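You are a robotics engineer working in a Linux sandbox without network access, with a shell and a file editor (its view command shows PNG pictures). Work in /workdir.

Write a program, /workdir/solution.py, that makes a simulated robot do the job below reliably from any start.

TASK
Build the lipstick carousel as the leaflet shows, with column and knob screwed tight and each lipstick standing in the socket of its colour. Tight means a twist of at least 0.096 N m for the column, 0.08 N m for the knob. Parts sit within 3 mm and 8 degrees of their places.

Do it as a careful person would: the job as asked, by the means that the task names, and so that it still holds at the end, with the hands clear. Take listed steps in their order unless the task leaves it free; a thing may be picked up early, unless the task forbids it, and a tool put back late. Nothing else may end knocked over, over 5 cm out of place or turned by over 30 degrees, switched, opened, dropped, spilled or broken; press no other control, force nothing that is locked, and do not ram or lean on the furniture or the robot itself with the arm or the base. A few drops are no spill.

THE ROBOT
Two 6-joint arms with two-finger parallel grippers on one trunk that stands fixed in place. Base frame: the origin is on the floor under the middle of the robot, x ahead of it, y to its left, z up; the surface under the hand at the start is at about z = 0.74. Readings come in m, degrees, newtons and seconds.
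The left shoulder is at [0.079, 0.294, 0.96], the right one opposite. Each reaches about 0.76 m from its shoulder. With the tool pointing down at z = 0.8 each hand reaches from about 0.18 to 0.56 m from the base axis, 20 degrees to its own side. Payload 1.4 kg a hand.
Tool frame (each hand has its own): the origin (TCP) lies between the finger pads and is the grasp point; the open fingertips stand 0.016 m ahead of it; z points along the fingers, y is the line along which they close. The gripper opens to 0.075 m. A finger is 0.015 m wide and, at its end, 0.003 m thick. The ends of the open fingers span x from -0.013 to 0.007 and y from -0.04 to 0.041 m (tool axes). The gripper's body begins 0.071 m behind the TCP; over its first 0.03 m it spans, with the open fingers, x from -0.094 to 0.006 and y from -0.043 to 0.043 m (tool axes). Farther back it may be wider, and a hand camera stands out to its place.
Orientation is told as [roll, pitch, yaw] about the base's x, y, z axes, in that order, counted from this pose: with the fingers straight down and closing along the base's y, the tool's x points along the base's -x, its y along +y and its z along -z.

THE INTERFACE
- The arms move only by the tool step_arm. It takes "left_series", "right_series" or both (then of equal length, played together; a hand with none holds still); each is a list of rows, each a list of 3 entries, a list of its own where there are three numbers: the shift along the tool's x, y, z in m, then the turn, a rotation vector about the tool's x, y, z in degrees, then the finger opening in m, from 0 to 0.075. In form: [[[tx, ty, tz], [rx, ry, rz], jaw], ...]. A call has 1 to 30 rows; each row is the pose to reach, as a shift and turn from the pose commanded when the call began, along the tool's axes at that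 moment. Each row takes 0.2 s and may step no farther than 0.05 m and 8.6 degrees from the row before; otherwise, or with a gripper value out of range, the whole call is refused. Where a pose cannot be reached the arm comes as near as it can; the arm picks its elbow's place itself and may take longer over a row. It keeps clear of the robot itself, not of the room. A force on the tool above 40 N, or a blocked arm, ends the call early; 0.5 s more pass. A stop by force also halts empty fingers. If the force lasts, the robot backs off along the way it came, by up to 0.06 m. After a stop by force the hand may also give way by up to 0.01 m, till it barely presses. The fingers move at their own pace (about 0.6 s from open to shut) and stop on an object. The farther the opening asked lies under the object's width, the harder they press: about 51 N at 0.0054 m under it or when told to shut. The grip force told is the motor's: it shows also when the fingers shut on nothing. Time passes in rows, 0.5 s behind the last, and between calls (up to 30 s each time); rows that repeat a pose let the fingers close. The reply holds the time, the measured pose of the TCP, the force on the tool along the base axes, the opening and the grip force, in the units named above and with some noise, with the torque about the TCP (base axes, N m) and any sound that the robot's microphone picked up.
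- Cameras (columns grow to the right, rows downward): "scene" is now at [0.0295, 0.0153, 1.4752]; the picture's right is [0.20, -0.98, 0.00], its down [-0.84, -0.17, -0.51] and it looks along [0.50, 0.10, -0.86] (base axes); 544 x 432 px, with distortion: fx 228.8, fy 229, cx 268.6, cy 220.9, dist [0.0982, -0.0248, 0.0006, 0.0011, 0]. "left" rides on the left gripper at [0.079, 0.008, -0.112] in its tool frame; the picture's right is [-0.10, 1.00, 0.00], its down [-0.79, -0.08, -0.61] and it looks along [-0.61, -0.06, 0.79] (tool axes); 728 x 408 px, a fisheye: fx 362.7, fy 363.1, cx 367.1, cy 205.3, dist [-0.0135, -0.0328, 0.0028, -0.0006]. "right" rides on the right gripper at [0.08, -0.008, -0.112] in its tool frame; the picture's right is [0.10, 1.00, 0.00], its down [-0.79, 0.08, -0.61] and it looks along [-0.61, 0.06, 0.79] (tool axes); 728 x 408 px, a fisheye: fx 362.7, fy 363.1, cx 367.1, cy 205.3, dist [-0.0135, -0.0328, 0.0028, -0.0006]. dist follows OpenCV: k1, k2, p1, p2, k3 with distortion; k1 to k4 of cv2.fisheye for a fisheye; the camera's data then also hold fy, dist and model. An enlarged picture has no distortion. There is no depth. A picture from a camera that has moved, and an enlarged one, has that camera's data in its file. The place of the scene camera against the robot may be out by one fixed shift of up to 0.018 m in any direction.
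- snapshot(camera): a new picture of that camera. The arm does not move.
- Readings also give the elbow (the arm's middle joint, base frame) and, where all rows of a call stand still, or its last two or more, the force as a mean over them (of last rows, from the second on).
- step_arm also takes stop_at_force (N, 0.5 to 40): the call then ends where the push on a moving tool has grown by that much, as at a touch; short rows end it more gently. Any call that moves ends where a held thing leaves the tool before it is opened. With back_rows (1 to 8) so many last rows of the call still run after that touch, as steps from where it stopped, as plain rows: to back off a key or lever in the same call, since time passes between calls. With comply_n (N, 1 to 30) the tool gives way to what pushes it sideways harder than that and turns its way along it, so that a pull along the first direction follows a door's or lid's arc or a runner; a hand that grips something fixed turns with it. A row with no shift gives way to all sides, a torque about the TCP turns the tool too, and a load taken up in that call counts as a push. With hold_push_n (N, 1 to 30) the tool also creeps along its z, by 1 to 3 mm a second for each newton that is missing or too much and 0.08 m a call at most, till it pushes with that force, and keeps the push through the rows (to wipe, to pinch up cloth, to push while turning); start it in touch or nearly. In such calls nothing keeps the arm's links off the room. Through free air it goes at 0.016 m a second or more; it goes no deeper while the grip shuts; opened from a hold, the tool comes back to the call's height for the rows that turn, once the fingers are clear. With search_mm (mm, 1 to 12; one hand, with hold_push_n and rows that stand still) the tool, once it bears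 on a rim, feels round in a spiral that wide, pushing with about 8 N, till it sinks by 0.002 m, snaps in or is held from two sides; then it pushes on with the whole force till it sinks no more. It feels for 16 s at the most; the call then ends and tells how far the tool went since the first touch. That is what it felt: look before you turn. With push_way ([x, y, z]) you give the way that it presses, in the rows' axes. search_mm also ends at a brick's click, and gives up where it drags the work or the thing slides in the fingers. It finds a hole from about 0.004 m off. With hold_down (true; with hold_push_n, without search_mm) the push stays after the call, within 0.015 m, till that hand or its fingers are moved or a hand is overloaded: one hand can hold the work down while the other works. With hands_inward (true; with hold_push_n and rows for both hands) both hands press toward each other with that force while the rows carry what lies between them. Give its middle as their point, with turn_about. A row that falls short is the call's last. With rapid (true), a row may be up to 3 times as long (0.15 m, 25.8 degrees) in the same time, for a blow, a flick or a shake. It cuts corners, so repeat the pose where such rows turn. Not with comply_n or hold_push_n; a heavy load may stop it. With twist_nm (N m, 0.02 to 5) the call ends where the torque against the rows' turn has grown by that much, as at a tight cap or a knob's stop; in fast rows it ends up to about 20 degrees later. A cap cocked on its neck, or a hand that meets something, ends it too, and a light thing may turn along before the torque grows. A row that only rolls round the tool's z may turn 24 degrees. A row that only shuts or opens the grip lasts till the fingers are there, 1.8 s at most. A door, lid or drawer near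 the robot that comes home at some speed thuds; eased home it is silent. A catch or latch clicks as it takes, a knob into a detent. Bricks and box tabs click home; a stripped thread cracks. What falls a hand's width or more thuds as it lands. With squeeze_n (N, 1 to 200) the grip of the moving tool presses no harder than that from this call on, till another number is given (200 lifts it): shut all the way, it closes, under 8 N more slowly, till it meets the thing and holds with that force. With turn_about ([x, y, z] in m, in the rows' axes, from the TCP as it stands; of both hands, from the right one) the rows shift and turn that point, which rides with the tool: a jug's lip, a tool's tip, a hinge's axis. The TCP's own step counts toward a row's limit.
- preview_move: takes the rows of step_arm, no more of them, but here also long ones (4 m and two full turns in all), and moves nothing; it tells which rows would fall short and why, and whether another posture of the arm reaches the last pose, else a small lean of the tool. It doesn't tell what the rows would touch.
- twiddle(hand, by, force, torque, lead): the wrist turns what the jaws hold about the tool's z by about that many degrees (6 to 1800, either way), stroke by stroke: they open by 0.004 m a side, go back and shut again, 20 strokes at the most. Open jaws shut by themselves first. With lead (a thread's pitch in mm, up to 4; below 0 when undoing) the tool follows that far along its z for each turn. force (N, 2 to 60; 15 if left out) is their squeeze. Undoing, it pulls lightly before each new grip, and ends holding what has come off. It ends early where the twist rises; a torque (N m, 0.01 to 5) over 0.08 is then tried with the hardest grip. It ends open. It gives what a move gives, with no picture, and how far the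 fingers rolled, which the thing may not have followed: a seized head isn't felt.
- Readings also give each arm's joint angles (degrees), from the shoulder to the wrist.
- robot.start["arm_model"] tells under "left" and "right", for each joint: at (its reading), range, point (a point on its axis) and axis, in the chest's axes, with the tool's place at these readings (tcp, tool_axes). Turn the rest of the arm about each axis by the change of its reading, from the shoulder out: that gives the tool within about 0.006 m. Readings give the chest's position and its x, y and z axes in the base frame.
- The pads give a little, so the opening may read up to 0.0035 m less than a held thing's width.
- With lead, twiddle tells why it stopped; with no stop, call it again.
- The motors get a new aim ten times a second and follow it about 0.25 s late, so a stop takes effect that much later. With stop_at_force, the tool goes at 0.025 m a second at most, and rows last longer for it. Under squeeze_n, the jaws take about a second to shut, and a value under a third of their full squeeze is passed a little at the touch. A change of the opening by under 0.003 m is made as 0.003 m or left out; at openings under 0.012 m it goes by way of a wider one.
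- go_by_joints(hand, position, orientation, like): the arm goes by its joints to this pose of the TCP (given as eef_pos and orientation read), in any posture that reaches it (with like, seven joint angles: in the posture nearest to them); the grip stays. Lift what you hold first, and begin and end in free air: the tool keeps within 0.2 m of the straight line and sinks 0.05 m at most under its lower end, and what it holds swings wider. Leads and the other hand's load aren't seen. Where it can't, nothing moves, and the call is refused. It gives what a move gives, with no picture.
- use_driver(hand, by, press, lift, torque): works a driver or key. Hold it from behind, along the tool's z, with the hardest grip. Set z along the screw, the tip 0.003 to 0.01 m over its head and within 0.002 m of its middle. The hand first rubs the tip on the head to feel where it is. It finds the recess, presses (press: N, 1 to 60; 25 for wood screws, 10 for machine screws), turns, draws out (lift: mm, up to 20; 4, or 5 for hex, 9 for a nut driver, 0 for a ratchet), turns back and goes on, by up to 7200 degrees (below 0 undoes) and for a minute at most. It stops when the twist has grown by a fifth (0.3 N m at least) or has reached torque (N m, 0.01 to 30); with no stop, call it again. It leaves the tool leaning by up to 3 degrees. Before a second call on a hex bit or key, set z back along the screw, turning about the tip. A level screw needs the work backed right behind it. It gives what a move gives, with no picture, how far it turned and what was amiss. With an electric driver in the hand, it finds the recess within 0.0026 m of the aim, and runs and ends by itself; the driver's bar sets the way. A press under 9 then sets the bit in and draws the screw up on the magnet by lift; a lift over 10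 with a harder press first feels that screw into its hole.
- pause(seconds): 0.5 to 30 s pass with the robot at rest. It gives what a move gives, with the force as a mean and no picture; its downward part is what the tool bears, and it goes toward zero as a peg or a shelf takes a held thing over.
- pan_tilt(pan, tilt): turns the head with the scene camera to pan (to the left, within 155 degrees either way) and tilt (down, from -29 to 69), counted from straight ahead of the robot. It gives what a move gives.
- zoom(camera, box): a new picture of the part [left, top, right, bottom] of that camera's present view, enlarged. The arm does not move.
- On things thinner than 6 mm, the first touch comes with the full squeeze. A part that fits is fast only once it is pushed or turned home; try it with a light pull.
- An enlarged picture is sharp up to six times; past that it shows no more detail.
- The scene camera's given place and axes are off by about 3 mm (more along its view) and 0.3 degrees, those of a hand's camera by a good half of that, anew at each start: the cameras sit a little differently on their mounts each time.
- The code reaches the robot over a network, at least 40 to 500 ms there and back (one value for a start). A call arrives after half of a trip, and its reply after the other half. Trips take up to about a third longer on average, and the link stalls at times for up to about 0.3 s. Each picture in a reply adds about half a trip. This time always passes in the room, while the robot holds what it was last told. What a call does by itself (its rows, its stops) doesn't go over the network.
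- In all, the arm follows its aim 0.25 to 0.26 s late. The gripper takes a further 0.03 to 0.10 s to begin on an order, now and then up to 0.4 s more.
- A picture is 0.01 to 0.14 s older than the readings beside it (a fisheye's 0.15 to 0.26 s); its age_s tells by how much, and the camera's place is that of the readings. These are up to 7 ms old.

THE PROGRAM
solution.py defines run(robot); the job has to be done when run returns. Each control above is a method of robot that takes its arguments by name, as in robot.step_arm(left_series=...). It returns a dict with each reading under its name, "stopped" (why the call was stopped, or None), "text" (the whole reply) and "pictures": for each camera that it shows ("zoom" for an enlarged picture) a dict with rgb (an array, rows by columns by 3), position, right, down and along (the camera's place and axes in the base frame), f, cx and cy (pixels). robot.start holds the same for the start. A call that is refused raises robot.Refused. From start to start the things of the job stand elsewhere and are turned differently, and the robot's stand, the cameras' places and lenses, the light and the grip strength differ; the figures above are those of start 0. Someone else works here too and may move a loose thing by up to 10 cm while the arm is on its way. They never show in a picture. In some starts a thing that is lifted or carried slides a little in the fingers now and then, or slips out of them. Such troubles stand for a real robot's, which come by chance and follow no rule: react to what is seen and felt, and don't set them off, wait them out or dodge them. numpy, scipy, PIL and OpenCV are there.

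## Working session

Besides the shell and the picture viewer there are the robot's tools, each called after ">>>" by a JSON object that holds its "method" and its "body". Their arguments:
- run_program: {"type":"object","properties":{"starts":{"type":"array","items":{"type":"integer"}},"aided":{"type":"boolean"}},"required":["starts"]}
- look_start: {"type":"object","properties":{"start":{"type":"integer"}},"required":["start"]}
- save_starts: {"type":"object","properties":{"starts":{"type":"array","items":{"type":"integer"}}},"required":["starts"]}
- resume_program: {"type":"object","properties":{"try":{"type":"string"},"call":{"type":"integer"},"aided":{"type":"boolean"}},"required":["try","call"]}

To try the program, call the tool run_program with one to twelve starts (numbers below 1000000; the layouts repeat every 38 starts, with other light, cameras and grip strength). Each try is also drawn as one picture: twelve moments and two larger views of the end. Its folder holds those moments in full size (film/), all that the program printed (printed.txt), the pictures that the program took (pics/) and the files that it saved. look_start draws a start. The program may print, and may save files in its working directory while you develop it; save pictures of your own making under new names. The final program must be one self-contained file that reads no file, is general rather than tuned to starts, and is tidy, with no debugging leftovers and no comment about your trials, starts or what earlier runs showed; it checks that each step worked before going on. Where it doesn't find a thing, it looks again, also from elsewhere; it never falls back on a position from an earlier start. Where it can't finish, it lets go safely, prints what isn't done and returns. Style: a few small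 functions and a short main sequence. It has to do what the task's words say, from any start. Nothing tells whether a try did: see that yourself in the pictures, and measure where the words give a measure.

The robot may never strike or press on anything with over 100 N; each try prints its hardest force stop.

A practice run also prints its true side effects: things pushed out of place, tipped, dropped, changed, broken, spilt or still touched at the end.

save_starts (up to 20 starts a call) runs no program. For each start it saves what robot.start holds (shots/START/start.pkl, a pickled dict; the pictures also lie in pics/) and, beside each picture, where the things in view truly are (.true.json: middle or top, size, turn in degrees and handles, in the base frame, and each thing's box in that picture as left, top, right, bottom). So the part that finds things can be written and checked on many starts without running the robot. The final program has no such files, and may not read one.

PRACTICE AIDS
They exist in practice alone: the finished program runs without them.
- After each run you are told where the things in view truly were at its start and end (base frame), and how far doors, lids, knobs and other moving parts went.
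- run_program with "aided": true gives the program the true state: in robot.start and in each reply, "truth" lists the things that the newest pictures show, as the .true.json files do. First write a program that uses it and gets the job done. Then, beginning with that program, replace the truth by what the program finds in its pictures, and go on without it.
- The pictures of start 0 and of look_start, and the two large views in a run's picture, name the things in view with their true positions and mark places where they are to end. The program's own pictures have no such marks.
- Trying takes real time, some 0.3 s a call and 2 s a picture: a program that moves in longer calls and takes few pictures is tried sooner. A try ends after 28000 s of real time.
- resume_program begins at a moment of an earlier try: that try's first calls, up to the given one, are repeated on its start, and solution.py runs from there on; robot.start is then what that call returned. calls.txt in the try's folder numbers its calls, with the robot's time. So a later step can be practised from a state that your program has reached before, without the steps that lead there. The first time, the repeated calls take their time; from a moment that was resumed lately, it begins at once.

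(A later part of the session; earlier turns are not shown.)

```bash
cd /workdir; cat src/30_* src/35_* 
```

```text
# ---------------------------------------------------------------- pictures

WOOD = np.array([0.22, 0.40])
# Each colour is a patch in the plane of log(red / green) and log(green / blue): the two ends
# of its middle line and its half width.
COLOURS = {
    "wood": ((0.21, 0.38), (0.28, 0.50), 0.06),
    "board": ((-0.08, 0.06), (-0.04, 0.12), 0.05),
    "white": ((0.04, 0.07), (0.10, 0.19), 0.05),
    "gold": ((0.12, 0.40), (0.42, 1.05), 0.065),
    "rose": ((0.26, 0.04), (0.53, 0.07), 0.07),
    "red": ((0.95, 0.03), (1.60, 0.03), 0.2),
    "orange": ((0.64, 0.68), (0.79, 1.10), 0.14),
    "brown": ((0.40, 0.30), (0.56, 0.52), 0.08),
    "pink": ((0.35, -0.10), (0.63, -0.07), 0.07),
    "purple": ((0.55, -0.32), (0.82, -0.68), 0.14),
}


class View:
    """A picture with its lens and its place. The robot's own parts are masked out."""

    def __init__(self, picture, place, cast=(0, 0)):
        self.lens = {key: value for key, value in picture.items() if key != "rgb"}
        self.rgb, self.place, self.cast = picture["rgb"], place, np.asarray(cast, np.float32)
        self.masked = np.zeros(self.rgb.shape[:2], np.uint8)
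        self.fence = None
        self.maps = {}
        if picture.get("model") == "fisheye":
            cv2.circle(self.masked, (int(picture["cx"]), int(picture["cy"])), int(picture["f"] * 1.48),
                       2, int(picture["f"]))

    def project(self, points):
        x, y, z = np.moveaxis((points - self.place[:3, 3]) @ self.place[:3, :3], -1, 0)
        lens, k = self.lens, self.lens.get("dist")
        if lens.get("model") == "fisheye":
            r = np.hypot(x, y) + 1e-9
            t = np.minimum(np.arctan2(r, z), 1.3)
            scale = t * np.polyval([*k[::-1], 1], t * t) / r
            a, b = x * scale, y * scale
        else:
            a, b = x / np.maximum(z, 1e-3), y / np.maximum(z, 1e-3)
            if k is not None:
                r2 = np.minimum(a * a + b * b, 3.5)
                scale = np.polyval([k[4], k[1], k[0], 1], r2)
                a, b = (a * scale + 2 * k[2] * a * b + k[3] * (r2 + 2 * a * a),
                        b * scale + 2 * k[3] * a * b + k[2] * (r2 + 2 * b * b))
        return np.stack([lens["f"] * a + lens["cx"], lens.get("fy", lens["f"]) * b + lens["cy"]], -1)

    def pick(self, image, pixels, outside=0, how=cv2.INTER_LINEAR):
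        """The values of an image of this view's size at any array of pixel places."""
        flat = np.clip(pixels.reshape(-1, 2), -9, 9999).astype(np.float32)
        rows = np.pad(flat, ((0, 512 - len(flat) % 512), (0, 0))).reshape(-1, 512, 2)
        values = cv2.remap(image, rows, None, how, borderValue=outside)
        return values.reshape(-1, *image.shape[2:])[:len(flat)].reshape(pixels.shape[:-1] + image.shape[2:])

    def mask(self, outlines, margin, state=2):
        """Masks the convex hull of each set of points, widened by margin pixels.

        Where the state is only 1, what lies before the view's fence still shows.
        """
        covered = np.zeros_like(self.masked)
        for points in outlines:
            if ((points - self.place[:3, 3]) @ self.place[:3, 2]).max() > 0:
                hull = cv2.convexHull(np.clip(self.project(points), -9999, 9999).round().astype(np.int32))
                cv2.fillConvexPoly(covered, hull, state)
                cv2.polylines(covered, [hull], True, state, 2 * margin + 1)
        self.masked = np.maximum(self.masked, covered)

    def shows(self, points, pixels=None):
        """Which points are in the picture and not behind the robot."""
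        pixels = self.project(points) if pixels is None else pixels
        state = self.pick(self.masked, pixels, 2, cv2.INTER_NEAREST)
        if self.fence is None:
            return state == 0
        return state <= (points @ self.fence[:3] > self.fence[3])

    def pixel_size(self, point):
        return norm(point - self.place[:3, 3]) / self.lens["f"]

    def tint(self, rgb):
        log = np.log(np.maximum(rgb, 0) + 4, dtype=np.float32)
        return log[..., :2] - log[..., 1:] - self.cast

    def likeness(self, colour):
        """For each pixel, how well it has this colour, from 0 to 1."""
        if "tint" not in self.maps:
            self.maps["tint"] = self.tint(cv2.GaussianBlur(self.rgb.astype(np.float32), (0, 0), 1.0))
        if colour not in self.maps:
            if colour == "dark":
                grey = self.rgb.mean(2, dtype=np.float32)
                self.maps[colour] = 1 - grey / (cv2.GaussianBlur(grey, (0, 0), self.lens["f"] / 45) + 1)
            elif colour == "vivid":
                self.maps[colour] = np.clip(2.5 * self.maps["tint"][..., 0] - 0.3, 0, 1)
            else:
                self.maps[colour] = likeness(self.maps["tint"], colour)
        return self.maps[colour]


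def likeness(tint, colour):
    start, end, width = (np.array(value, np.float32) for value in COLOURS[colour])
    share = np.clip((tint - start) @ (end - start) / ((end - start) ** 2).sum(), 0, 1)
    off = ((tint - start - share[..., None] * (end - start)) ** 2).sum(-1) / width ** 2
    return 1 / (1 + off ** 2)


def colour_cast(picture):
    """How far a camera's colours are off, judged by the wooden table."""
    tint = View(picture, None).tint(cv2.blur(picture["rgb"], (5, 5)).astype(np.float32))
    tint = tint[picture["rgb"].mean(2) > 60] - WOOD
    cast = np.zeros(2)
    for reach in (0.14, 0.08, 0.05):
        near = norm(tint - cast, axis=1) < reach
        cast = np.median(tint[near], 0) if near.sum() > 500 else cast
    return cast


def find_edges(view, points, along, out, colours, reach):
    """Seeks each edge across its line, within reach pixels.

    Returns the unit normals, the pixels found and which of them are plain enough to use.
    """
    pixels = view.project(points)
    tangent = unit(view.project(points + along * 1e-4) - pixels)
    normal = tangent[:, ::-1] * [1, -1]
    normal *= np.sign(((view.project(points + out * 1e-4) - pixels) * normal).sum(1))[:, None]
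    stride = max(0.5, reach / 10)
    steps = np.arange(-reach - 5 * stride, reach + 5.01 * stride, stride)
    places = pixels[:, None] + steps[:, None] * normal[:, None]
    places = places + np.multiply.outer([-1, 0, 1], tangent)[:, :, None]
    rgb = view.pick(view.rgb, places, how=cv2.INTER_CUBIC).mean(0, dtype=np.float32)
    rgb = ndimage.gaussian_filter1d(rgb, 1.0, axis=1)
    level = rgb.mean((1, 2))[:, None, None] + 15
    fall = (rgb[:, 3:-5] - rgb[:, 5:-3]) / level
    tint = view.tint(rgb)
    strength, trust = norm(fall, axis=2) / 1.7, np.ones(fall.shape[:2])
    for colour in set(colours):
        rows = colours == colour
        if colour in ("bright", "dark"):
            strength[rows] = fall[rows].mean(2) * (1 if colour == "bright" else -1)
        elif colour == "vivid":
            strength[rows] = (np.ptp(rgb[rows, 3:-5], axis=2) - np.ptp(rgb[rows, 5:-3], axis=2)) / level[rows, 0]
        elif colour == "board":
            strength[rows] = fall[rows] @ [-2.5, 1.5, 1.0]
        elif colour != "any":
            match = likeness(tint[rows], colour)
            trust[rows] = 0.1 + 0.9 * match[:, :-8] * (1 - 0.7 * match[:, 8:])
    steps, rows = steps[4:-4], np.arange(len(points))
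    peak = (strength[:, 1:-1] >= strength[:, :-2]) & (strength[:, 1:-1] >= strength[:, 2:])
    score = (np.sqrt(np.maximum(strength, 0)) * trust * np.exp(-0.5 * (steps / reach) ** 2))[:, 1:-1] * peak
    best = score.argmax(1) + 1
    before, top, after = (strength[rows, best + k] for k in (-1, 0, 1))
    offset = steps[best] + stride * np.clip((before - after) / np.minimum(2 * (before + after - 2 * top), -1e-9), -1, 1)
    found = pixels + offset[:, None] * normal
    plain = (score.max(1) > 0.04) & (top > 0.025) & view.shows(points, found)
    return normal, found, plain


class Fit:
    """The pose that lays a shape's edges on those in the views, near a guess with a covariance.

    share is the part of the edges in sight that the pictures bear out, count their number, and
    info what they tell about a twist of the pose.
    """

    def __init__(self, shape, guess, doubt, views, hiders=(), reach=6 * MM, start=None, slop=0.12 * MM):
        self.shape, self.pose, self.slop, sighted = shape, guess if start is None else start, slop, None
        for step in (1, 0.6, 0.35, 0.2, 0.1, 0):
            if sighted is None or norm(gap(sighted, self.pose) * np.repeat([0.04, 1], 3)) > 2 * MM:
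                sighted = self.pose
                edges = [self.edges_in(view, hiders) for view in views]
            matches = [self.match(view, *edge, reach * step) for view, edge in zip(views, edges)]
            for _ in range(3):
                self.info, pull, self.count = map(sum, zip(*(self.weigh(*match) for match in matches)))
                self.doubt = inv(self.info + inv(doubt))
                self.pose = nudge(self.pose, self.doubt @ (pull - np.linalg.solve(doubt, gap(guess, self.pose))))
        self.total = sum(len(edge[0]) for edge in edges)
        self.share, self.merit = self.count / max(self.total, 15 + 6 * len(views)), self.count - 0.35 * self.total

    def edges_in(self, view, hiders):
        T, eye = self.pose, view.place[:3, 3]
        size = norm(T[:3, 3] - eye) / view.lens["f"]
        points, along, out, colours = self.shape.edges(carry(inv(T), eye), np.clip(5 * size, 1.2 * MM, 4 * MM))
        keep = view.shows(carry(T, points))
        keep[keep] = in_sight(eye, carry(T, (points + 0.5 * MM * out)[keep]), [(self.shape, T), *hiders])
        return points[keep], along[keep], out[keep], colours[keep]

    def match(self, view, points, along, out, colours, reach):
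        if not len(points):
            return view, points, np.zeros((0, 2)), np.zeros((0, 2)), 1.0, 1.0
        there, turn = carry(self.pose, points), self.pose[:3, :3].T
        size = np.median(norm(there - view.place[:3, 3], axis=1)) / view.lens["f"]
        noise = np.hypot(0.3, self.slop / size)
        reach = np.clip(reach / size, 5 * noise, 40)
        normal, found, plain = find_edges(view, there, along @ turn, out @ turn, colours, reach)
        return view, points[plain], normal[plain], found[plain], noise, max(1.3 * noise, reach / 5)

    def weigh(self, view, points, normal, found, noise, slack):
        there = carry(self.pose, points)
        pixels = view.project(there)
        miss = ((found - pixels) * normal).sum(1)
        slope = np.stack([((view.project(there + 1e-5 * e) - pixels) * normal).sum(1) / 1e-5 for e in (X, Y, Z)], 1)
        jacobian = np.hstack([np.cross(there - self.pose[:3, 3], slope), slope])
        weight = 1 / (1 + (miss / slack) ** 2) / slack ** 2 / (2 + len(points) / 60)
        return (jacobian.T * weight) @ jacobian, (jacobian.T * weight) @ miss, (np.abs(miss) < 2.2 * noise).sum()


def climb(score, guess, doubt, rounds=8, count=300):
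    """The pose near a guess that scores best, by drawing from a narrowing cloud of poses."""
    middle, cloud = np.zeros(6), doubt
    for _ in range(rounds):
        twists = RANDOM.multivariate_normal(middle, cloud, count, method="cholesky")
        far = (twists @ inv(doubt) * twists).sum(1)
        best = twists[np.argsort(0.002 * far - score(nudge(guess, twists)))[:count // 10]]
        cloud = 0.3 * cloud + 0.7 * (best - middle).T @ (best - middle) / len(best)
        middle = best.mean(0)
    return nudge(guess, middle)


def peaks(places, scores, count, apart):
    """The indices of the best scores whose places lie apart."""
    scores, found = scores.astype(float), []
    while len(found) < count and np.isfinite(scores).any():
        found.append(scores.argmax())
        scores[norm(places - places[found[-1]], axis=1) < apart] = -np.inf
    return found


def agreement(view, patches, poses):
    """How well, at each pose, the view has the colour of each patch (points, colour, weight)."""
    total = 0
    for points, colour, weight in patches:
        there = carry(poses, points)
        pixels = view.project(there)
        match = view.pick(view.likeness(colour), pixels)
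        total = total + weight * ((match - 0.4) * view.shows(there, pixels)).sum(-1)
    return total


def contrast(view, points, out, poses):
    """How much, at each pose, the view changes across a shape's edges."""
    if not len(points):
        return np.zeros(len(poses))
    some, image = RANDOM.permutation(len(points))[:90], np.log(cv2.blur(view.rgb, (3, 3)) + np.float32(8))
    inner, outer = (view.project(carry(poses, (points + side * out)[some]).astype(np.float32)) for side in (-1.3 * MM, 1.3 * MM))
    change = np.abs(view.pick(image, inner) - view.pick(image, outer)).max(-1)
    return (np.minimum(change, 0.2) * view.shows(carry(poses, points[some]), outer)).mean(-1)


def board_patches():
    """Points on and round the board with the colours that they should have."""
    flat = np.vstack([grid([-135, -112, -104, -96, -88, -65, 0, 65, 88, 96, 104, 112, 135], range(-375, 376, 25), [0]),
                      grid(range(-90, 91, 20), [-425, -402, -394, -386, -378, 378, 386, 394, 402, 425], [0])]) * MM
    on = beyond_board(*flat.T[:2]) < 0
    top = np.vstack([flat[on], 68 * MM * circle(30), 76 * MM * circle(30)])
    top = top[BOARD.distance(top + 6 * MM * Z) > 5 * MM]
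    foot = np.vstack([radius * MM * circle(30) for radius in (30, 46, 55)]) + 14 * MM * Z
    holders = np.vstack([13 * MM * circle(10) + np.r_[at, 8] * MM for at in HOLDERS])
    return [(top, "board", 1 / 300), (flat[~on] + TABLE * Z / 2, "wood", 1 / 300),
            (foot, "white", 1 / 150), (holders, "white", 1 / 200)]


BOARD_PATCHES = board_patches()


def locate_camera(view, doubt, hiders=()):
    """Corrects a view's place by the board that it shows. doubt is about the camera's own place.

    Returns what the picture told about that place, or None if it did not show the board well.
    """
    to_board = repivot(-view.place[:3, 3])
    doubt = to_board @ doubt @ to_board.T
    looseness = np.sqrt(np.trace(doubt[3:, 3:]))
    starts, least = [HERE], 30
    if looseness > 6 * MM:
        starts += [climb(lambda poses: agreement(view, BOARD_PATCHES, poses), HERE, doubt, 10) for _ in range(3)]
        least = 120
    fits = [Fit(BOARD, HERE, doubt, [view], hiders, np.clip(2 * looseness, 3 * MM, 6 * MM), start) for start in starts]
    best = max(fits, key=lambda fit: fit.count)
    if best.share < 0.45 or best.count < least:
        return None
    view.place = inv(best.pose) @ view.place
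    return to_board.T @ best.info @ to_board


def find_board(view):
    """The board's pose in the robot's frame from a view of the scene camera, or None."""
    def score(poses):
        return agreement(view, BOARD_PATCHES, poses)

    x, y, yaw = grid(np.arange(0.28, 0.7, 0.025), np.arange(-0.35, 0.36, 0.035), np.arange(-70, 71, 7) * DEG).T
    guesses = shift(x, y, 0.752) @ spin(Z, yaw)
    scores, fits = np.concatenate([score(some) for some in np.array_split(guesses, 20)]), []
    for guess in guesses[peaks(guesses[:, :3, 3], scores, 4, 0.06)]:
        guess = climb(score, guess, spread([0.3 * DEG, 0.3 * DEG, 4 * DEG], [20 * MM, 25 * MM, 10 * MM]))
        fits.append(Fit(BOARD, guess, spread([0.3 * DEG, 0.3 * DEG, 1 * DEG], 10 * MM), [view], reach=10 * MM))
    best = max(fits, key=lambda fit: fit.count * fit.share)
    foot_seen = view.shows(carry(best.pose, 60 * MM * circle(20))).mean() > 0.5
    return best.pose if best.share > 0.4 and best.count > 100 and foot_seen else None
# ---------------------------------------------------------------- finding the parts

FLIP = spin(X, np.pi)
STANDING = HERE[None]
BOTH_WAYS = np.array([HERE, FLIP])
ROUND = 10


def lying(radius, count=24):
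    return shift(z=radius * MM) @ spin(Z, np.arange(count) * 2 * np.pi / count) @ spin(Y, np.pi / 2)


class Kind:
    """A kind of part: its shape and colour, and its postures, the ways it may lie on a flat top.

    A turn by period degrees leaves it the same. twins are turns about its middle that leave its
    outline much the same, and marks are the coloured patches that tell them apart. leans are the
    ways it may tip within the play of a slot, and ends the ways up that it may be used.
    """

    def __init__(self, name, shape, colour, postures, period=ROUND, twins=STANDING, marks=(), leans=STANDING,
                 ends=STANDING):
        self.name, self.shape, self.colour, self.skin, self.period = name, shape, colour, shape.skin(), period
        self.middle, self.size = shift(z=shape.high[2] / 2), norm(shape.high - shape.low) / 2
        self.postures = [pose(at=carry(lies, self.middle[:3, 3]) * [-1, -1, 0]) @ lies for lies in postures]
        self.twins, self.ends = (self.middle @ some @ inv(self.middle) for some in (twins, ends))
        self.marks, self.leans = marks, leans
        points = RANDOM.uniform(shape.low - 12 * MM, shape.high + 12 * MM, (20000, 3))
        depth = shape.distance(points)
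        self.inside = points[depth < 0][:80]
        self.outside = points[(depth > 7 * MM) & (norm(points[:, :2], axis=1) > shape.high[0])][:60]

    def alike(self, T):
        """The poses that cannot be told from this one."""
        if self.period == ROUND:
            T = frame(T[:3, 2], T[:3, 3], Z)
        return np.concatenate(T @ self.ends[:, None] @ turns(360, self.period))

    def doubt(self, T, move, flat=False):
        """The covariance of a pose whose outside may be off by so much."""
        scale = np.array([0.03, 0.03, 1]) if flat else 1
        to_origin = repivot(T[:3, 3] - (T @ self.middle)[:3, 3])
        return to_origin @ spread(scale * move / self.size, move * np.where(flat, [1, 1, 0.08], 1)) @ to_origin.T


class Part:
    """A part that is "lost", "missing" after a search, "loose", "held" or "built" in.

    It is flat if it lies on a level top.
    """

    def __init__(self, kind, state="lost", pose=None):
        self.kind, self.state, self.pose, self.flat = kind, state, pose, False

    @property
    def middle(self):
        return (self.pose @ self.kind.middle)[:3, 3]


class Hull:
    """For each cell of a space over the table, how well the views agree that it has a colour."""

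    STEP = 4 * MM

    def __init__(self, views, low, high, things):
        axes = [np.arange(a, b, self.STEP, np.float32) for a, b in zip(low, high)]
        self.low, self.size, self.cells = np.array(low), [len(axis) for axis in axes], grid(*axes)
        self.views, self.count, self.free = [], np.full(len(self.cells), 0.5, np.float32), True
        for view in views:
            near = np.flatnonzero(norm(self.cells - view.place[:3, 3].astype(np.float32), axis=1) < 0.42)
            pixels = view.project(self.cells[near]).astype(np.float32)
            shown = view.shows(self.cells[near], pixels)
            self.views.append((view, near[shown], pixels[shown]))
            self.count[near[shown]] += 1
        self.seen = self.count.reshape(self.size) > 1
        self.clear(things)

    def clear(self, things):
        """Leaves out the cells that known things fill."""
        self.free &= clearance(self.cells, things, 3 * MM).reshape(self.size) > 2 * MM

    def glow(self, colour):
        glow = np.full(len(self.cells), 0.2, np.float32)
        for view, cells, pixels in self.views:
            glow[cells] += view.pick(view.likeness(colour), pixels)
        return (glow / self.count).reshape(self.size)

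    def guesses(self, kind):
        """For each likely place of a kind of part, the poses that best fill the cells of its
        colour there, each with whether it lies flat. Places on the table come first."""
        glow = self.glow(kind.colour)
        unexplained = glow * self.free

        def score(poses):
            inside, outside = (ndimage.map_coordinates(
                cells, np.moveaxis((carry(poses, points) - self.low) / self.STEP, -1, 0), order=1).mean(-1)
                for cells, points in ((unexplained, kind.inside), (glow, kind.outside)))
            return inside - 0.8 * outside

        strength = ndimage.uniform_filter((unexplained * self.seen)[:, :, :12].max(2), 5)[::2, ::2]
        best = np.argsort(-strength, None)[:min(8000 // sum(map(len, kind.postures)), 9 + (strength > 0.2).sum())]
        x, y = np.array(np.unravel_index(best, strength.shape)) * 2 * self.STEP + self.low[:2, None]
        beyond = beyond_board(x, y)
        spots = np.vstack([shift(x, y, 0)[beyond < 5 * MM], shift(x, y, TABLE)[beyond > 0]])[:, None]
        tries = [spots @ lies for lies in kind.postures]
        scores = [score(some) for some in tries]
        for spot in peaks(spots[:, 0, :3, 3], np.hstack(scores).max(1), 5, 25 * MM):
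            near = norm((spots - spots[spot])[:, 0, :3, 3], axis=1) < 20 * MM
            seeds = [some[near].reshape(-1, 4, 4)[marks[near].argmax()] for some, marks in zip(tries, scores)]
            seeds = np.array([climb(score, seed, kind.doubt(seed, 4 * MM, True), 5, 150) for seed in seeds])
            best = seeds[score(seeds).argmax()]
            yield [(seed, True) for seed in seeds] + [(climb(score, best, kind.doubt(best, 7 * MM), count=200), False)]
        strength = ndimage.uniform_filter(unexplained * self.seen, 4).ravel()
        for cell in self.cells[peaks(self.cells, strength, 4, 25 * MM)]:
            seeds = pose(Rotation.random(600, RANDOM).as_rotvec(), RANDOM.normal(cell, kind.size / 4, (600, 3))) @ inv(kind.middle)
            yield [(climb(score, seed, kind.doubt(seed, 5 * MM), count=200), False) for seed in seeds[np.argsort(-score(seeds))[:3]]]


def best_views(views, kind, T, count=5):
    """The nearest of the views that show most of a part."""
    middle = (T @ kind.middle)[:3, 3]
    shown = [view for view in views if view.shows(carry(T, kind.inside)).mean() > 0.5]
    return sorted(shown, key=lambda view: view.pixel_size(middle))[:count]


def colour_share(kind, T, views, hiders):
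    """How well the views have a part's colour where it would be in sight; 1 if hardly any would be."""
    points, matches = carry(T, kind.inside), []
    for view in views:
        shown = points[view.shows(points)]
        shown = shown[in_sight(view.place[:3, 3], shown, hiders)]
        matches += list(view.pick(view.likeness(kind.colour), view.project(shown)))
    return np.mean(matches) if len(matches) > 40 else 1


def overlaps(kind, T, things):
    return (clearance(carry(T, kind.inside), things) < 0.5 * MM).mean() > 0.35


def fit_part(kind, guesses, views, hiders):
    """The best fit to several views from rough guesses at one place."""
    views, fits = best_views(views, kind, guesses[0][0]), []
    for guess, flat in guesses if views else ():
        for reach in (5 * MM, 3 * MM) if kind.marks else (5 * MM,):
            twins = guess @ kind.twins
            guess = twins[np.argmax(sum(agreement(view, kind.marks, twins) for view in views))]
            fit = Fit(kind.shape, guess, kind.doubt(guess, 4 * MM, flat), views, hiders, reach, slop=0.35 * MM)
            guess = fit.pose
        ways = unit(np.array([view.place[:3, 3] for view in views]) - fit.pose[:3, 3])
        afloat, colour = abs(room_for(kind.skin, fit.pose, hiders)), colour_share(kind, fit.pose, views, hiders)
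        fit.merit += fit.total * (0.06 * flat - max(afloat - 1.5 * MM, 0) / (12 * MM) - max(0.45 - colour, 0))
        well_seen = cdist(ways, ways).max() > 0.4 and (len(views) > 3 or flat and fit.share > 0.7)
        plausible = afloat < 2.5 * MM and colour > 0.38 and not overlaps(kind, fit.pose, hiders)
        fit.flat, fit.sure = flat, well_seen and plausible and fit.share > 0.55
        fits.append(fit)
    return max(fits, key=lambda fit: fit.merit, default=None)


def find_part(kind, hull, views, hiders):
    """The best fit of a kind of part anywhere in a hull, or None."""
    fits = []
    for guesses in hull.guesses(kind):
        fits += filter(None, [fit_part(kind, guesses, views, hiders)])
        if fits and fits[-1].sure and fits[-1].share > 0.75:
            break
    return max(fits, key=lambda fit: fit.merit, default=None)


def slop_for(views):
    """By how much a shape's edges may miss those in so many views, which do not quite agree."""
    return (0.2 if len(views) == 1 else 0.33) * MM


def track(kind, guess, near, far, views, hiders):
    """The fit within a near doubt of a guess or, if that is poor, a clearly better one from farther off."""
    slop = slop_for(views)
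    fit = Fit(kind.shape, guess, near, views, hiders, 4 * MM, slop=slop)
    for doubt, count in ((far, 1500), (30 * far, 9000)):
        if fit.share > (0.65 if doubt is far else 0.35) or fit.total < 15:
            break
        poses = nudge(guess, RANDOM.multivariate_normal(np.zeros(6), doubt, count, method="cholesky"))
        scores = sum(contrast(view, *fit.edges_in(view, hiders)[::2], poses) for view in views)
        starts = poses[peaks(carry(poses, kind.middle[:3, 3]), scores, 12, 2.5 * MM)]
        if kind.period != ROUND and kind.marks:
            starts = [twins[np.argmax(sum(agreement(view, kind.marks, twins) for view in views))]
                      for twins in starts[:, None] @ kind.twins]
        others = [Fit(kind.shape, start, near, views, hiders, 5 * MM, slop=slop) for start in starts]
        others = [other for other in others
                  if other.share > max(fit.share + 0.15, 0.5) and not overlaps(kind, other.pose, hiders)]
        fit = max([fit, *others], key=lambda fit: fit.merit)
    return fit


def find_leaflet(views):
    """The leaflet's pose, or None."""
    white = np.vstack([grid([6, 14], range(-200, 201, 20), [0]), grid(range(20, 290, 20), [-204, 204], [0])]) * MM
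    wood = np.vstack([grid([-8, -20], range(-200, 201, 20), [0]), grid(range(0, 130, 10), [-218, 218], [0])]) * MM

    def score(poses):
        return sum(agreement(view, [(white, "white", 0.01), (wood, "wood", 0.01)], poses) for view in views)

    x, y, yaw = grid(np.arange(0.11, 0.3, 0.014), np.arange(-0.2, 0.21, 0.04), np.arange(-24, 25, 6) * DEG).T
    guesses = shift(x, y) @ spin(Z, yaw) @ SLOPE
    doubt = spread([0.1 * DEG, 0.3 * DEG, 3 * DEG], [8 * MM, 20 * MM, 0.5 * MM])
    guess = climb(score, guesses[score(guesses).argmax()], doubt, count=150)
    fit = Fit(LEAFLET, guess, doubt, views, reach=10 * MM)
    return fit.pose if fit.share > 0.4 else None


def turns(stop, step):
    return spin(Z, np.arange(0, stop, step) * DEG)


SLOTS = np.vstack([radius * MM * circle(4) for radius in range(24, 68, 4)]) + 13 * MM * Z
COLLARS = (np.pad(SOCKETS, ((0, 0), (0, 1)))[:, None] + 12.2 * circle(16) + 21.5 * Z) * MM
FOOT = Kind("foot", make_foot(), "white", [STANDING])
RING = Kind("bearing ring", make_ring(), "white", [STANDING])
LOWER_TIER = Kind("lower tier", make_lower_tier(), "white", [STANDING], 90, turns(90, 1) @ spin(Z, -45 * DEG), [(SLOTS, "dark", 1)])
UPPER_TIER = Kind("upper tier", make_upper_tier(), "white", [STANDING], 72, turns(72, 1) @ spin(Z, -36 * DEG),
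                  [(np.vstack(COLLARS), "vivid", 1)])
DIVIDER = Kind("divider", make_divider(), "rose", [turns(180, 15), lying(1.5, 12) @ spin(Z, np.pi / 2)], 180,
               leans=shift(z=5 * MM) @ spin(X, np.array([0, -5.7, 5.7]) * DEG) @ shift(z=-5 * MM), ends=BOTH_WAYS)
COLUMN = Kind("column", make_column(), "gold", [STANDING, lying(12.5)])
KNOB = Kind("knob", make_knob(), "gold", [STANDING, shift(z=28 * MM) @ FLIP[None], lying(14, 12)])
LIPSTICKS = [Kind(colour + " lipstick", make_lipstick(colour), colour, [STANDING, lying(10)[:12]], ROUND, BOTH_WAYS,
                  [(10 * MM * circle(16) + 23 * MM * Z, colour, -1)]) for colour in ("red", "orange", "pink", "purple", "brown")]
```

```bash
cd /workdir; cat src/40_* src/45_* src/50_* src/55_*
```

```text
# ---------------------------------------------------------------- the gripper's shape

OPEN = 75 * MM
TIP = 16 * MM
# A finger in slices, in millimetres: the tool's z, its x from and to, and its thickness.
FINGER = np.array([(16, -6, 6, 2.7), (-12, -31, 6, 7.5), (-43, -58, 6, 20.5), (-60, -94, 6, 26), (-80, -94, 6, 29)])


def gripper_outlines(opening):
    """Sets of points in the tool's frame whose convex hulls cover the gripper."""
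    outlines = [grid([-94, -40, 8], np.linspace(-45, 45, 7), [-64, -95]) * MM]
    for side in (-1, 1):
        rings = [grid([low, high], [0, thick], [z]) * MM for z, low, high, thick in FINGER]
        rings = [(ring + opening / 2 * Y) * [1, side, 1] for ring in rings]
        outlines += [np.vstack([a, (a + b) / 2, b]) for a, b in zip(rings, rings[1:])]
    return outlines


def gripper_balls(opening):
    """Balls that fill the gripper and its camera, in the tool's frame."""
    balls = []
    for z in (14.5, 9, 3, -4, -12, -21, -31, -42, -54, -66):
        low, high, thick = (np.interp(-z, -FINGER[:, 0], column) for column in FINGER.T[1:])
        for x in np.linspace(low + thick / 2, high - thick / 2, int(2 + (high - low - thick) / (4 + thick / 2))):
            balls += [(x, side * (opening / MM + thick) / 2, z, thick / 2) for side in (-1, 1)]
    wide = max(43, opening / MM / 2 + 30) - 14
    balls += [(x, y, -81, 15) for x, y in grid(np.linspace(-81, -6, 5), np.linspace(-wide, wide, 5))]
    balls += [(x, side * (opening / MM / 2 + 14), z, 8) for x, z in ((-72, -57), (-86, -63)) for side in (-1, 1)]
    balls += [(-44, 0, z, 33) for z in (-110, -135, -165)]
    balls += [(x, 0, -126, 18) for x in (0, 22, 44, 66)] + [(87, 0, -123, 25)]
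    return np.array(balls) * MM


def gripper_corners(opening):
    """The few of those balls that stand out farthest."""
    balls = gripper_balls(opening)
    return balls[np.unique((balls[:, :3] @ unit(grid([-1, -0.3, 0.3, 1], [-0.3, 0.3], [0.3, 1])).T + balls[:, 3:]).argmax(0))]


def hand_view(picture, tool, mount, opening, cast):
    """The view of a hand's camera, with the gripper masked out."""
    view = View(picture, tool @ mount, cast)
    view.mask([carry(tool, points) for points in gripper_outlines(opening)], int(2 + picture["f"] / 150), 1)
    view.fence = np.r_[tool[:3, 0], tool[:3, 0] @ tool[:3, 3] + 7 * MM]
    return view


def true_mount(pictures, mount):
    """The camera's place on the gripper, corrected by the outline of the wide open fingers."""
    outline = Shape()
    for side in (-1, 1):
        for start, end, out in (((6, 40.4, 13), (6, 44.4, -9), Y), ((6, 46.7, -16), (6, 58.8, -45), Y),
                                ((-9, 37.2, 12), (-50, 39.65, -34), -Y), ((4, 37.7, 16), (-4, 37.6, 16), -Y)):
            outline.line(np.multiply(start, (1, side, 1)), np.multiply(end, (1, side, 1)), side * out, "dark")
    views = [View(picture, mount) for picture in pictures]
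    fit = Fit(outline, np.eye(4), spread(0.17 * DEG, 2 * MM), views, reach=4 * MM)
    return inv(fit.pose) @ mount if fit.share > 0.5 else mount
# ---------------------------------------------------------------- the arm's geometry

DOWN = spin(Y, np.pi)
SHOULDERS = {"left": shift(0.06, 0.3, 0.96), "right": shift(0.06, -0.3, 0.96)}
AXES = [Z, Y, Y, Y, X, Z]
LINKS = np.array([(0, 0, 0), (20, 0, 0), (0, 0, 264), (245, 0, 60), (0, 0, -74), (0, 0, 0)]) * MM
WRIST = np.array([-44, 0, -166.3]) * MM
LIMITS = np.array([(-120, 120), (-85, 112), (-66, 81), (-170, -9), (-72, 72), (-110, 110)]) * DEG
# Balls that fill the arm: the link, the place in it and the radius.
ARM_BALLS = np.array([(1, 0, 0, z, 42) for z in (110, 160, 210)] + [(2, 0, 0, 0, 52), (2, 20, 0, 55, 48)]
                     + [(2, x, 0, 60, 36) for x in (70, 115, 160, 205)]
                     + [(3, 0, 0, 0, 42), (3, 35, 0, -35, 36), (3, 45, 0, -74, 38)])


def link_frames(q):
    """The frames of the six links and of the tool, told from the shoulder."""
    frames = [np.eye(4)]
    for joint, (axis, link) in enumerate(zip(AXES, LINKS)):
        frames.append(frames[-1] @ pose(np.multiply.outer(q[..., joint], axis), link))
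    return frames[1:] + [frames[-1] @ DOWN @ pose(at=-WRIST)]


def joints_for(T):
    """The joint angles for tool poses told from the shoulder."""
    x, y, z = np.moveaxis(carry(T, WRIST), -1, 0)
    pan = np.arctan2(y, x)
    R = spin(Z, -pan) @ T @ DOWN
    pitch = np.arctan2(R[..., 0, 2], R[..., 2, 2])
    lean = -np.arcsin(np.clip(R[..., 1, 2], -1, 1))
    roll = np.arctan2(R[..., 1, 0], R[..., 1, 1])
    out = np.hypot(x, y) - LINKS[1, 0] - LINKS[4, 2] * np.sin(pitch)
    up = z - LINKS[4, 2] * np.cos(pitch)
    upper, fore = norm(LINKS[2]), norm(LINKS[3])
    bend = np.arccos(np.clip((out ** 2 + up ** 2 - upper ** 2 - fore ** 2) / (2 * upper * fore), -1, 1))
    shoulder = np.arctan2(out, up) - np.arctan2(fore * np.sin(bend), upper + fore * np.cos(bend))
    elbow = bend - np.arctan2(LINKS[3, 0], LINKS[3, 2])
    return np.stack([pan, shoulder, elbow, pitch - shoulder - elbow, lean, roll], -1)


def joint_room(q):
    """How far the joint that is nearest to its limit is from it; below 0 beyond it."""
    return np.minimum(q - LIMITS[:, 0], LIMITS[:, 1] - q).min(-1)


def arm_centres(q):
    """Where the middles of the arm's balls are, told from the shoulder."""
    frames = link_frames(q)
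    return np.stack([carry(frames[ball[0]], ball[1:4] * MM) for ball in ARM_BALLS], -2)


class Calibration:
    """A Kalman filter that learns where a tool truly is for given readings of the motors.

    Its state: six joint offsets, the sag of three joints, the first joint's play, and twists of
    the shoulder, of the tool and of a small rest that changes as the arm moves on.
    """

    DOUBT = np.r_[np.r_[[1.0] * 3, [2.5] * 3, [0.6] * 3, 0.03, [0.4] * 3] * DEG, [12 * MM] * 3,
                  [0.08 * DEG] * 3, 1 * MM, 1 * MM, 3 * MM, [0.09 * DEG] * 3, [0.55 * MM] * 3]
    PLAY = 0.1 * DEG

    def __init__(self, shoulder):
        self.shoulder, self.state, self.doubt = shoulder, np.zeros(28), np.diag(self.DOUBT ** 2)
        self.play = 0.0

    def tool(self, q, state=None):
        state = self.state if state is None else state
        offsets, sag, play, base, tool, rest = np.split(state, [6, 9, 10, 16, 22], -1)
        out = np.stack([norm(T[..., :2, 3], axis=-1) for T in link_frames(q)], -1)
        q = q + offsets
        q[..., 1:4] += sag * (out[..., 6:] - out[..., 1:4]) / 0.3
        q[..., 0] -= (self.PLAY + play[..., 0]) * self.play
        T = nudge(self.shoulder, base) @ link_frames(q)[-1] @ pose(tool[..., :3], tool[..., 3:])
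        return nudge(T, rest)

    def reading_for(self, T, rounds=6):
        """The poses, told from the shoulder, that the motors read when the tool is truly at T."""
        reading = inv(self.shoulder) @ T
        for _ in range(rounds):
            q = joints_for(reading)
            reading = link_frames(q)[-1] @ inv(self.tool(q)) @ T
        return reading

    def slope(self, q):
        return gap(self.tool(q), self.tool(q, self.state + 1e-5 * np.eye(28))).T / 1e-5

    def tool_doubt(self, q):
        slope = self.slope(q)
        return slope @ self.doubt @ slope.T

    def moved(self, way):
        """Takes note that the joints went through these angles."""
        steps = np.diff(way, axis=0)
        for turn in steps[:, 0]:
            self.play = np.clip(self.play + turn / self.PLAY, -1, 1)
        kept = np.r_[np.ones(22), np.full(6, np.exp(-0.05 - norm(steps, axis=1).sum() / 0.8))]
        self.doubt = np.outer(kept, kept) * self.doubt + np.diag((1 - kept ** 2) * self.DOUBT ** 2)
        self.state = kept * self.state

    def learn(self, q, seen, info):
        """Takes in a pose of the tool that a picture gave, with what it tells about each twist."""
        before = self.state
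        for _ in range(3):
            slope = self.slope(q)
            gain = self.doubt @ slope.T @ np.linalg.solve(info @ slope @ self.doubt @ slope.T + np.eye(6), info)
            self.state = before + gain @ (gap(self.tool(q), seen) + slope @ (self.state - before))
        self.doubt = self.doubt - gain @ slope @ self.doubt
        self.doubt = (self.doubt + self.doubt.T) / 2
# ---------------------------------------------------------------- moving an arm

HOME = np.array([0, -25, 22, -17, 0, 0]) * DEG
STRIDES = np.array([0.4, 0.4, 0.35, 0.25, 0.2, 0.12])
MOST_LAG = np.r_[[1.2 * DEG] * 3, [14 * MM] * 3]
APART = 20 * MM


def camera_place(picture):
    place = pose(at=picture["position"])
    place[:3, :3] = Rotation.from_matrix(np.column_stack([picture[key] for key in ("right", "down", "along")])).as_matrix()
    return place


class Arm:
    """One arm with its gripper and camera. Poses given to it are true ones, in the board's frame."""

    def __init__(self, robot, side):
        self.robot, self.side, self.read = robot, side, None
        self.calibration, self.shoulder = Calibration(SHOULDERS[side]), SHOULDERS[side]
        self.take_in(robot.start)
        self.aim, self.lag, self.opening = self.read, np.zeros(6), OPEN
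        self.part, self.grip, self.span, self.fellow = None, None, OPEN, None
        picture = robot.start["pictures"][side]
        self.mount = true_mount([picture], inv(SHOULDERS[side] @ self.read) @ camera_place(picture))
        self.cast = colour_cast(picture)

    def take_in(self, reply, way=()):
        """Keeps the readings of a reply. way holds the poses that the motors were led through."""
        read = pose(at=reply[self.side + "_eef_pos"])
        read[:3, :3] = Rotation.from_euler("xyz", reply[self.side + "_orientation"], degrees=True).as_matrix()
        read = inv(SHOULDERS[self.side]) @ read @ DOWN
        q = joints_for(read)
        if self.read is not None:
            passed = [p for p in map(joints_for, way) if abs(p[0] - q[0]) > 0.3 * DEG]
            self.calibration.moved([self.q, *passed, q])
        self.read, self.q = read, q
        self.width, self.twist = reply[self.side + "_gripper_width"], reply[self.side + "_torque"][2]

    @property
    def tool(self):
        return self.calibration.tool(self.q)

    @property
    def held(self):
        """The pose of the part in the fingers."""
        return self.tool @ inv(self.grip)

    @property
    def home(self):
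        return self.shoulder @ link_frames(HOME)[-1]

    def joints(self, tools):
        return joints_for(inv(self.shoulder) @ tools)

    def drive(self, tools, rest=1, touch=False):
        """Leads the tool through poses, one in each row.

        It aims off by as much as the motors lagged behind after the last move without touch.
        """
        aims = nudge(self.calibration.reading_for(np.array([*tools, *[tools[-1]] * rest])), self.lag)
        while len(aims):
            aims = np.concatenate([between(a, b, 45 * MM, 8 * DEG) for a, b in zip([self.aim, *aims], aims)])
            batch = np.array_split(aims, -(-len(aims) // 30))[0]
            self.play(batch)
            aims = aims[len(batch):]
        if not touch:
            self.lag = np.clip(gap(self.read, self.aim), -MOST_LAG, MOST_LAG)
            self.aim = nudge(self.read, self.lag)

    def play(self, aims):
        """One call with a row for each aim. Where the arm falls short, its aim is where it got to."""
        rows = [[twist[3:].tolist(), (twist[:3] / DEG).tolist(), float(self.opening)]
                for twist in gap(HERE, inv(self.aim) @ aims)]
        reply = self.robot.step_arm(**{self.side + "_series": rows})
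        self.take_in(reply, () if reply["stopped"] else nudge(aims, -self.lag))
        if reply["stopped"]:
            self.aim = self.read
            raise Trouble(f"the {self.side} arm was {reply['stopped']}")
        self.aim = nudge(self.read, self.lag) if "out of reach" in reply["text"] else aims[-1]
        if self.part and not self.holds():
            raise Trouble(f"the {self.part.kind.name} has left the fingers")

    def move(self, tool, step=15 * MM, touch=False):
        """Moves the tool along a straight line."""
        self.drive(between(self.tool, tool, step), touch=touch)

    def miss(self, tool):
        """How far the tool is from a pose, turns counted at a finger's length."""
        off = gap(self.tool, tool)
        return max(norm(off[3:]), 0.06 * norm(off[:3]))

    def settle(self, tool, within, step=8 * MM):
        """Moves the tool through free air, again if need be, till it is at this pose."""
        for _ in range(3):
            if self.miss(tool) > within:
                self.move(tool, step)
        if self.miss(tool) > within + 3 * MM:
            raise Trouble(f"the {self.side} hand does not get to its place")

    def jaws(self, opening, rest=2, **options):
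        self.opening = float(np.clip(opening, 0, OPEN))
        rows = [[[0, 0, 0], [0, 0, 0], self.opening]] * (1 + rest)
        self.take_in(self.robot.step_arm(**{self.side + "_series": rows}, **options))

    def holds(self):
        """Whether the fingers are shut on something."""
        return self.opening == 0 and self.width > 0.9 * MM

    def balls(self):
        """The gripper as it is now with what it holds, in the tool's frame."""
        balls = gripper_balls(max(self.width, self.opening))
        if self.part:
            skin = self.part.kind.skin.copy()
            skin[:, :3] = carry(inv(self.grip), skin[:, :3])
            balls = np.vstack([balls, skin])
        return balls

    def all_balls(self, tool, hand):
        """The balls of the links and of a hand, in the board's frame, with the tool at a pose."""
        centres = np.vstack([carry(self.shoulder, arm_centres(self.joints(tool))), carry(tool, hand[:, :3])])
        return np.column_stack([centres, np.r_[ARM_BALLS[:, 4] * MM, hand[:, 3]]])

    def body(self, tool, hand):
        """The whole arm as a thing, with the margin that the robot keeps between its arms."""
        return Shape().of_balls(self.all_balls(tool, hand) + [0, 0, 0, APART]), HERE

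    def outlines(self):
        """Sets of points whose convex hulls cover the arm as it stands."""
        balls, ways = self.all_balls(self.tool, gripper_balls(self.width)), unit(grid(*[[-1, 0, 1]] * 3))
        return ([carry(self.tool, points) for points in gripper_outlines(self.width)]
                + [ball[:3] + 1.15 * ball[3] * ways for ball in balls if ball[3] > 16 * MM])

    def room(self, tools, things, balls, most=30 * MM):
        """How far arm and balls stay clear of things, and of the other arm's place of rest, at each pose."""
        things = [*things, self.fellow]
        centres, radii = carry(self.shoulder, arm_centres(self.joints(tools))), ARM_BALLS[:, 4] * MM
        links = (clearance(centres, things, most + radii) - radii).min(-1)
        camera = carry(tools, self.mount[:3, 3] - 10 * MM * Z)[..., None, :]
        itself = (norm(centres[..., :7, :] - camera, axis=-1) - radii[:7]).min(-1) - 28 * MM
        return np.minimum(np.minimum(links, itself), room_for(balls, tools, things, most))

    def reach(self, tools):
        """How far the joints, true and as read, are from their limits with the tool at each pose."""
        room = joint_room(self.joints(tools))
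        near = room > 0
        if near.any():
            readings = self.calibration.reading_for(tools[near], 2)
            room[near] = np.minimum(room[near], joint_room(joints_for(readings)) + 4 * DEG)
        return room

    def route(self, tool, things, shunned, margin):
        """Joint angles between which the arm can go straight to a pose, or None.

        It keeps a margin to things, and out of the shunned ones but for a steep way in or out.
        """
        tools, balls = np.array([self.tool, tool]), self.balls()
        ends, outward = self.joints(tools), np.array([[0.03], [0.07], [0.12]])
        exits = self.joints(np.concatenate([*(shift(z=outward) @ tools), *(tools @ shift(z=-outward))]))

        def room(q):
            return np.array([self.room(self.shoulder @ link_frames(q)[-1], some, balls) for some in (things, shunned)])

        def free(q):
            away = np.maximum(cdist(q * STRIDES, ends * STRIDES) - 0.02, 0)
            need = room_at_ends[:, None] - 1.5 * MM + np.multiply.outer([4 * margin, 0.3], away)
            return (room(q) >= np.minimum(need.min(2), [[margin], [0]])).all(0)

        room_at_ends = room(ends)
        for scatter in (0.04, 0.08, 0.15, 0.25):
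            mixed = ends[0] + np.outer(RANDOM.uniform(0, 1, 70), ends[1] - ends[0])
            mixed[:20] = np.repeat(ends, 10, 0)
            lifted = nudge(link_frames(mixed)[-1], RANDOM.normal(0, scatter / 2, (70, 6)) * [4, 4, 4, 0.6, 0.6, 1])
            nodes = np.clip(np.vstack([exits, joints_for(shift(z=scatter) @ lifted)]), LIMITS[:, 0], LIMITS[:, 1])
            nodes = np.vstack([ends, nodes[free(nodes)]])
            cost, known = cdist(nodes * STRIDES, nodes * STRIDES) + 0.02, set()
            for _ in range(60):
                length, before = dijkstra(cost, indices=1, return_predecessors=True)
                if not np.isfinite(length[0]):
                    break
                path = [0]
                while path[-1] != 1:
                    path.append(before[path[-1]])
                for a, b in set(zip(path, path[1:])) - known:
                    if not free(np.linspace(nodes[a], nodes[b], int(2 + cost[a, b] / 0.01))).all():
                        cost[a, b] = cost[b, a] = np.inf
                        break
                    known.add((a, b))
                else:
                    return nodes[path]
        return None

    def follow(self, route):
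        """Goes from one set of joint angles to the next, slowing down at each."""
        way = []
        for a, b in zip(route, route[1:]):
            count = int(2 + max(norm((b - a) * STRIDES) / 0.03, np.abs(b - a).max() / (5.5 * DEG)))
            share = np.arange(1, count + 1) / count
            way += list(a + np.outer(share - np.sin(2 * np.pi * share) / 12, b - a))
        self.drive(self.shoulder @ link_frames(np.array(way))[-1], rest=2)

    def picture(self):
        """A view from the hand's camera once the arm has come to rest, placed as the motors tell."""
        for _ in range(8):
            before = self.tool
            self.take_in(self.robot.pause(seconds=0.5))
            if self.miss(before) < 0.5 * MM:
                break
        picture = self.robot.snapshot(camera=self.side)["pictures"][self.side]
        return hand_view(picture, self.tool, self.mount, self.width, self.cast)

    def locate(self, view, hiders):
        """Learns from the board in a view of its own camera where the tool truly is."""
        to_camera = repivot((view.place - self.tool)[:3, 3])
        info = locate_camera(view, 1.5 * to_camera @ self.calibration.tool_doubt(self.q) @ to_camera.T, hiders)
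        if info is not None:
            self.calibration.learn(self.q, view.place @ inv(self.mount), 4 * to_camera.T @ info @ to_camera)
        view.place = self.tool @ self.mount
        return info is not None
# ---------------------------------------------------------------- choosing grips

SPARE = 12 * MM
BACK = shift(z=-50 * MM)
LIFT = 35 * MM
NO_WAY = -np.inf
# Where a part may be pinched, in millimetres and degrees: the width there, from and to which
# height, from and to which turn round its axis, how far beside the axis and at how much tilt.
HOLDS = {
    "ring": [(48, 0, 8, 0, 0, 0, 50)],
    "lower": [(28, 15, 29.5, 0, 90, 0, 50)],
    "divider": [(3, 25, 60, 0, 0, 14, 70), (50, 8, 60, 90, 90, 0, 110), (3, 8, 28, 0, 0, 18, 130)],
    "column": [(25, 8, 50, 0, 0, 0, 130), (10, 52, 85, 0, 0, 0, 130)],
    "upper": [(25, 6, 23.5, 0, 72, 0, 50)],
    "knob": [(27, 11.5, 24.3, 0, 0, 0, 180), (19.6, 0, 8, 0, 0, 0, 180)],
    "lipstick": [(19.4, 27, 72, 0, 0, 0, 130), (19.8, 0, 20, 0, 0, 0, 180)],
}
GRIP = np.dtype([("tool", float, (4, 4)), ("width", float), ("merit", float)])


def liking(value, least, ample, weight=1):
    """0 where a value is ample, falling as it gets less, and NO_WAY below the least."""
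    return np.where(value < least, NO_WAY, weight * np.log(np.clip(value, least, ample) / ample))


def pad_contact(tools, low, high):
    """The length of the z axis between two heights that lies well within the pads."""
    x, _, z = np.moveaxis(carry(inv(tools), np.outer(np.linspace(low, high, 80), Z)), -1, 0) / MM
    slant = np.interp(-z, -FINGER[:, 0], FINGER[:, 1])
    return ((z < 15.5) & (z > -12) & (x < 4.5) & (x > slant + 1.5)).mean(-1) * (high - low)


@functools.cache
def grips_for(kind, count=1500):
    """Many ways to pinch a part: poses of the tool in the part's frame, with their merits."""
    found, draw = [], functools.partial(RANDOM.uniform, size=count)
    for width, low, high, first, last, aside, tilt in next(HOLDS[word] for word in kind.name.split() if word in HOLDS):
        tools = (spin(Z, draw(first, last) * DEG) @ shift(z=draw(low, high) * MM) @ DOWN
                 @ spin(Y, draw(-tilt, tilt) * DEG) @ shift(draw(-1.5, 2.5) * MM, 0, draw(-13, -3) * MM))
        contact = pad_contact(tools, low * MM, high * MM)
        tools = shift(draw(-aside, aside) * MM) @ tools
        itself, width = [(kind.shape, HERE)], width * MM
        shut = room_for(gripper_balls(width + 2 * MM), tools, itself, 3 * MM)
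        opened = np.minimum(*(room_for(gripper_balls(width + SPARE), tools @ shift(z=-back * MM), itself, 5 * MM)
                              for back in (0, 15)))
        grips = np.zeros(count, GRIP)
        grips["tool"], grips["width"] = tools, width
        sight = np.hypot(*unit(carry(tools, [0.08, 0, -0.112]) - tools[:, :3, 3])[:, :2].T)
        grips["merit"] = (liking(sight + 0.15, 0, 0.55, 0.5) + liking(contact, 3.5 * MM, min(high - low - 2, 16) * MM, 2)
                          + liking(opened, 1.5 * MM, 4.5 * MM) - 0.7 * len(found))
        found.append(grips[(grips["merit"] > NO_WAY) & (shut > 0.4 * MM)])
    return np.concatenate(found)


def passing_grips():
    """Ways to pinch a divider that leave its top to the other hand; for one that lies flat, with the very tips."""
    height, tilt = grid([11, 16, 21], range(-120, -59, 10)).T
    tips = np.zeros(len(tilt), GRIP)
    tips["tool"] = spin(Z, 90 * DEG) @ shift(z=height * MM) @ DOWN @ spin(Y, tilt * DEG) @ shift(z=-16.5 * MM)
    tips["width"], tips["merit"] = 50 * MM, -3 - np.abs(tilt + 90) / 15
    grips = grips_for(DIVIDER)
    return np.concatenate([tips, grips[(grips["tool"][:, 2, 3] < 25 * MM) & (grips["tool"][:, 2, 2] > -0.5)]])


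class Access:
    """How well an arm can have each grip on a part at each of some places: merits[grip, place].

    The open hand has to come and go along its fingers, and the shut one by the rise from above.
    At first only the reach and the hand's corners are tested.
    """

    def __init__(self, arm, grips, places, things, rise):
        self.arm, self.grips, self.places, self.things, self.rise = arm, grips, places, things, rise
        tools = places @ grips["tool"][:, None]
        slant = np.arccos(np.clip(-tools[..., 2, 2], -1, 1))
        self.merits = np.where(slant < 100 * DEG, -0.5 * slant ** 2, NO_WAY)
        left = self.merits > NO_WAY
        for way in self.ways(tools[left])[::2]:
            self.merits[left] += liking(joint_room(arm.joints(way)), 1.5 * DEG, 12 * DEG, 0.4)
        for width in set(grips["width"]):
            left = (self.merits > NO_WAY) & (grips["width"] == width)[:, None]
            self.merits[left] += liking(room_for(gripper_corners(width + SPARE), tools[left], things, 3 * MM), 0.4 * MM, 3 * MM, 0.5)

    def ways(self, tools):
        return np.stack([tools, tools @ shift(z=-22 * MM), tools @ BACK,
                         shift(z=self.rise / 2) @ tools, shift(z=self.rise) @ tools])

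    def confirm(self, bonus, batch=500):
        """Tests in full the pairs that promise most, given a bonus for each grip; drops the rest."""
        promise = self.merits + bonus[:, None] + RANDOM.uniform(0, 1, self.merits.shape)
        order = np.argsort(-promise, None)[:min((promise > NO_WAY).sum(), 8 * batch)]
        confirmed = np.full(self.merits.shape, NO_WAY)
        for start in range(0, len(order), batch):
            grip, place = np.unravel_index(order[start:start + batch], promise.shape)
            for width in set(self.grips["width"][grip]):
                g, p = (index[self.grips["width"][grip] == width] for index in (grip, place))
                confirmed[g, p] = self.merits[g, p] + self.test(self.places[p] @ self.grips["tool"][g], width)
            if (confirmed > NO_WAY).sum() > batch / 3:
                break
        self.merits = confirmed

    def test(self, tools, width):
        balls, ways = gripper_balls(width + SPARE), self.ways(tools)
        merits, left = np.full(len(tools), NO_WAY), np.arange(len(tools))
        fingers, body = 9.0, 9.0
        for way in ways:
            fingers = np.minimum(fingers, room_for(balls[balls[:, 2] > -25 * MM], way[left], self.things, 4 * MM))
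            body = np.minimum(body, self.arm.room(way[left], self.things, balls[balls[:, 2] <= -25 * MM], 15 * MM))
            good = (fingers > 0.4 * MM) & (body > 3 * MM)
            left, fingers, body = left[good], fingers[good], body[good]
        merits[left] = (liking(fingers, 0.4 * MM, 4 * MM, 0.5) + liking(body, 3 * MM, 15 * MM)
                        + liking(self.arm.reach(ways[::2, left]).min(0), 1 * DEG, 3 * DEG))
        return merits


Move = collections.namedtuple("Move", "merit arm grip start goal")


def moves(arm, grips, starts, goals, things, rise):
    """The best way for an arm to bring a part to each goal that it can, best first.

    starts are the poses that all stand for the part as it lies.
    """
    take = Access(arm, grips, starts, things, LIFT)
    keep = take.merits.max(1) > NO_WAY
    if not keep.any():
        return []
    take.grips, take.merits = grips[keep], take.merits[keep]
    put = Access(arm, take.grips, goals, things, rise)
    take.confirm(take.grips["merit"] + put.merits.max(1))
    put.confirm(take.grips["merit"] + take.merits.max(1))
    merits = put.merits + (take.grips["merit"] + take.merits.max(1))[:, None]
    found = [Move(merits[grip, goal], arm, take.grips[grip], take.places[take.merits[grip].argmax()], goals[goal])
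             for goal, grip in enumerate(merits.argmax(0)) if merits[grip, goal] > NO_WAY]
    return sorted(found, key=lambda move: -move.merit)
```

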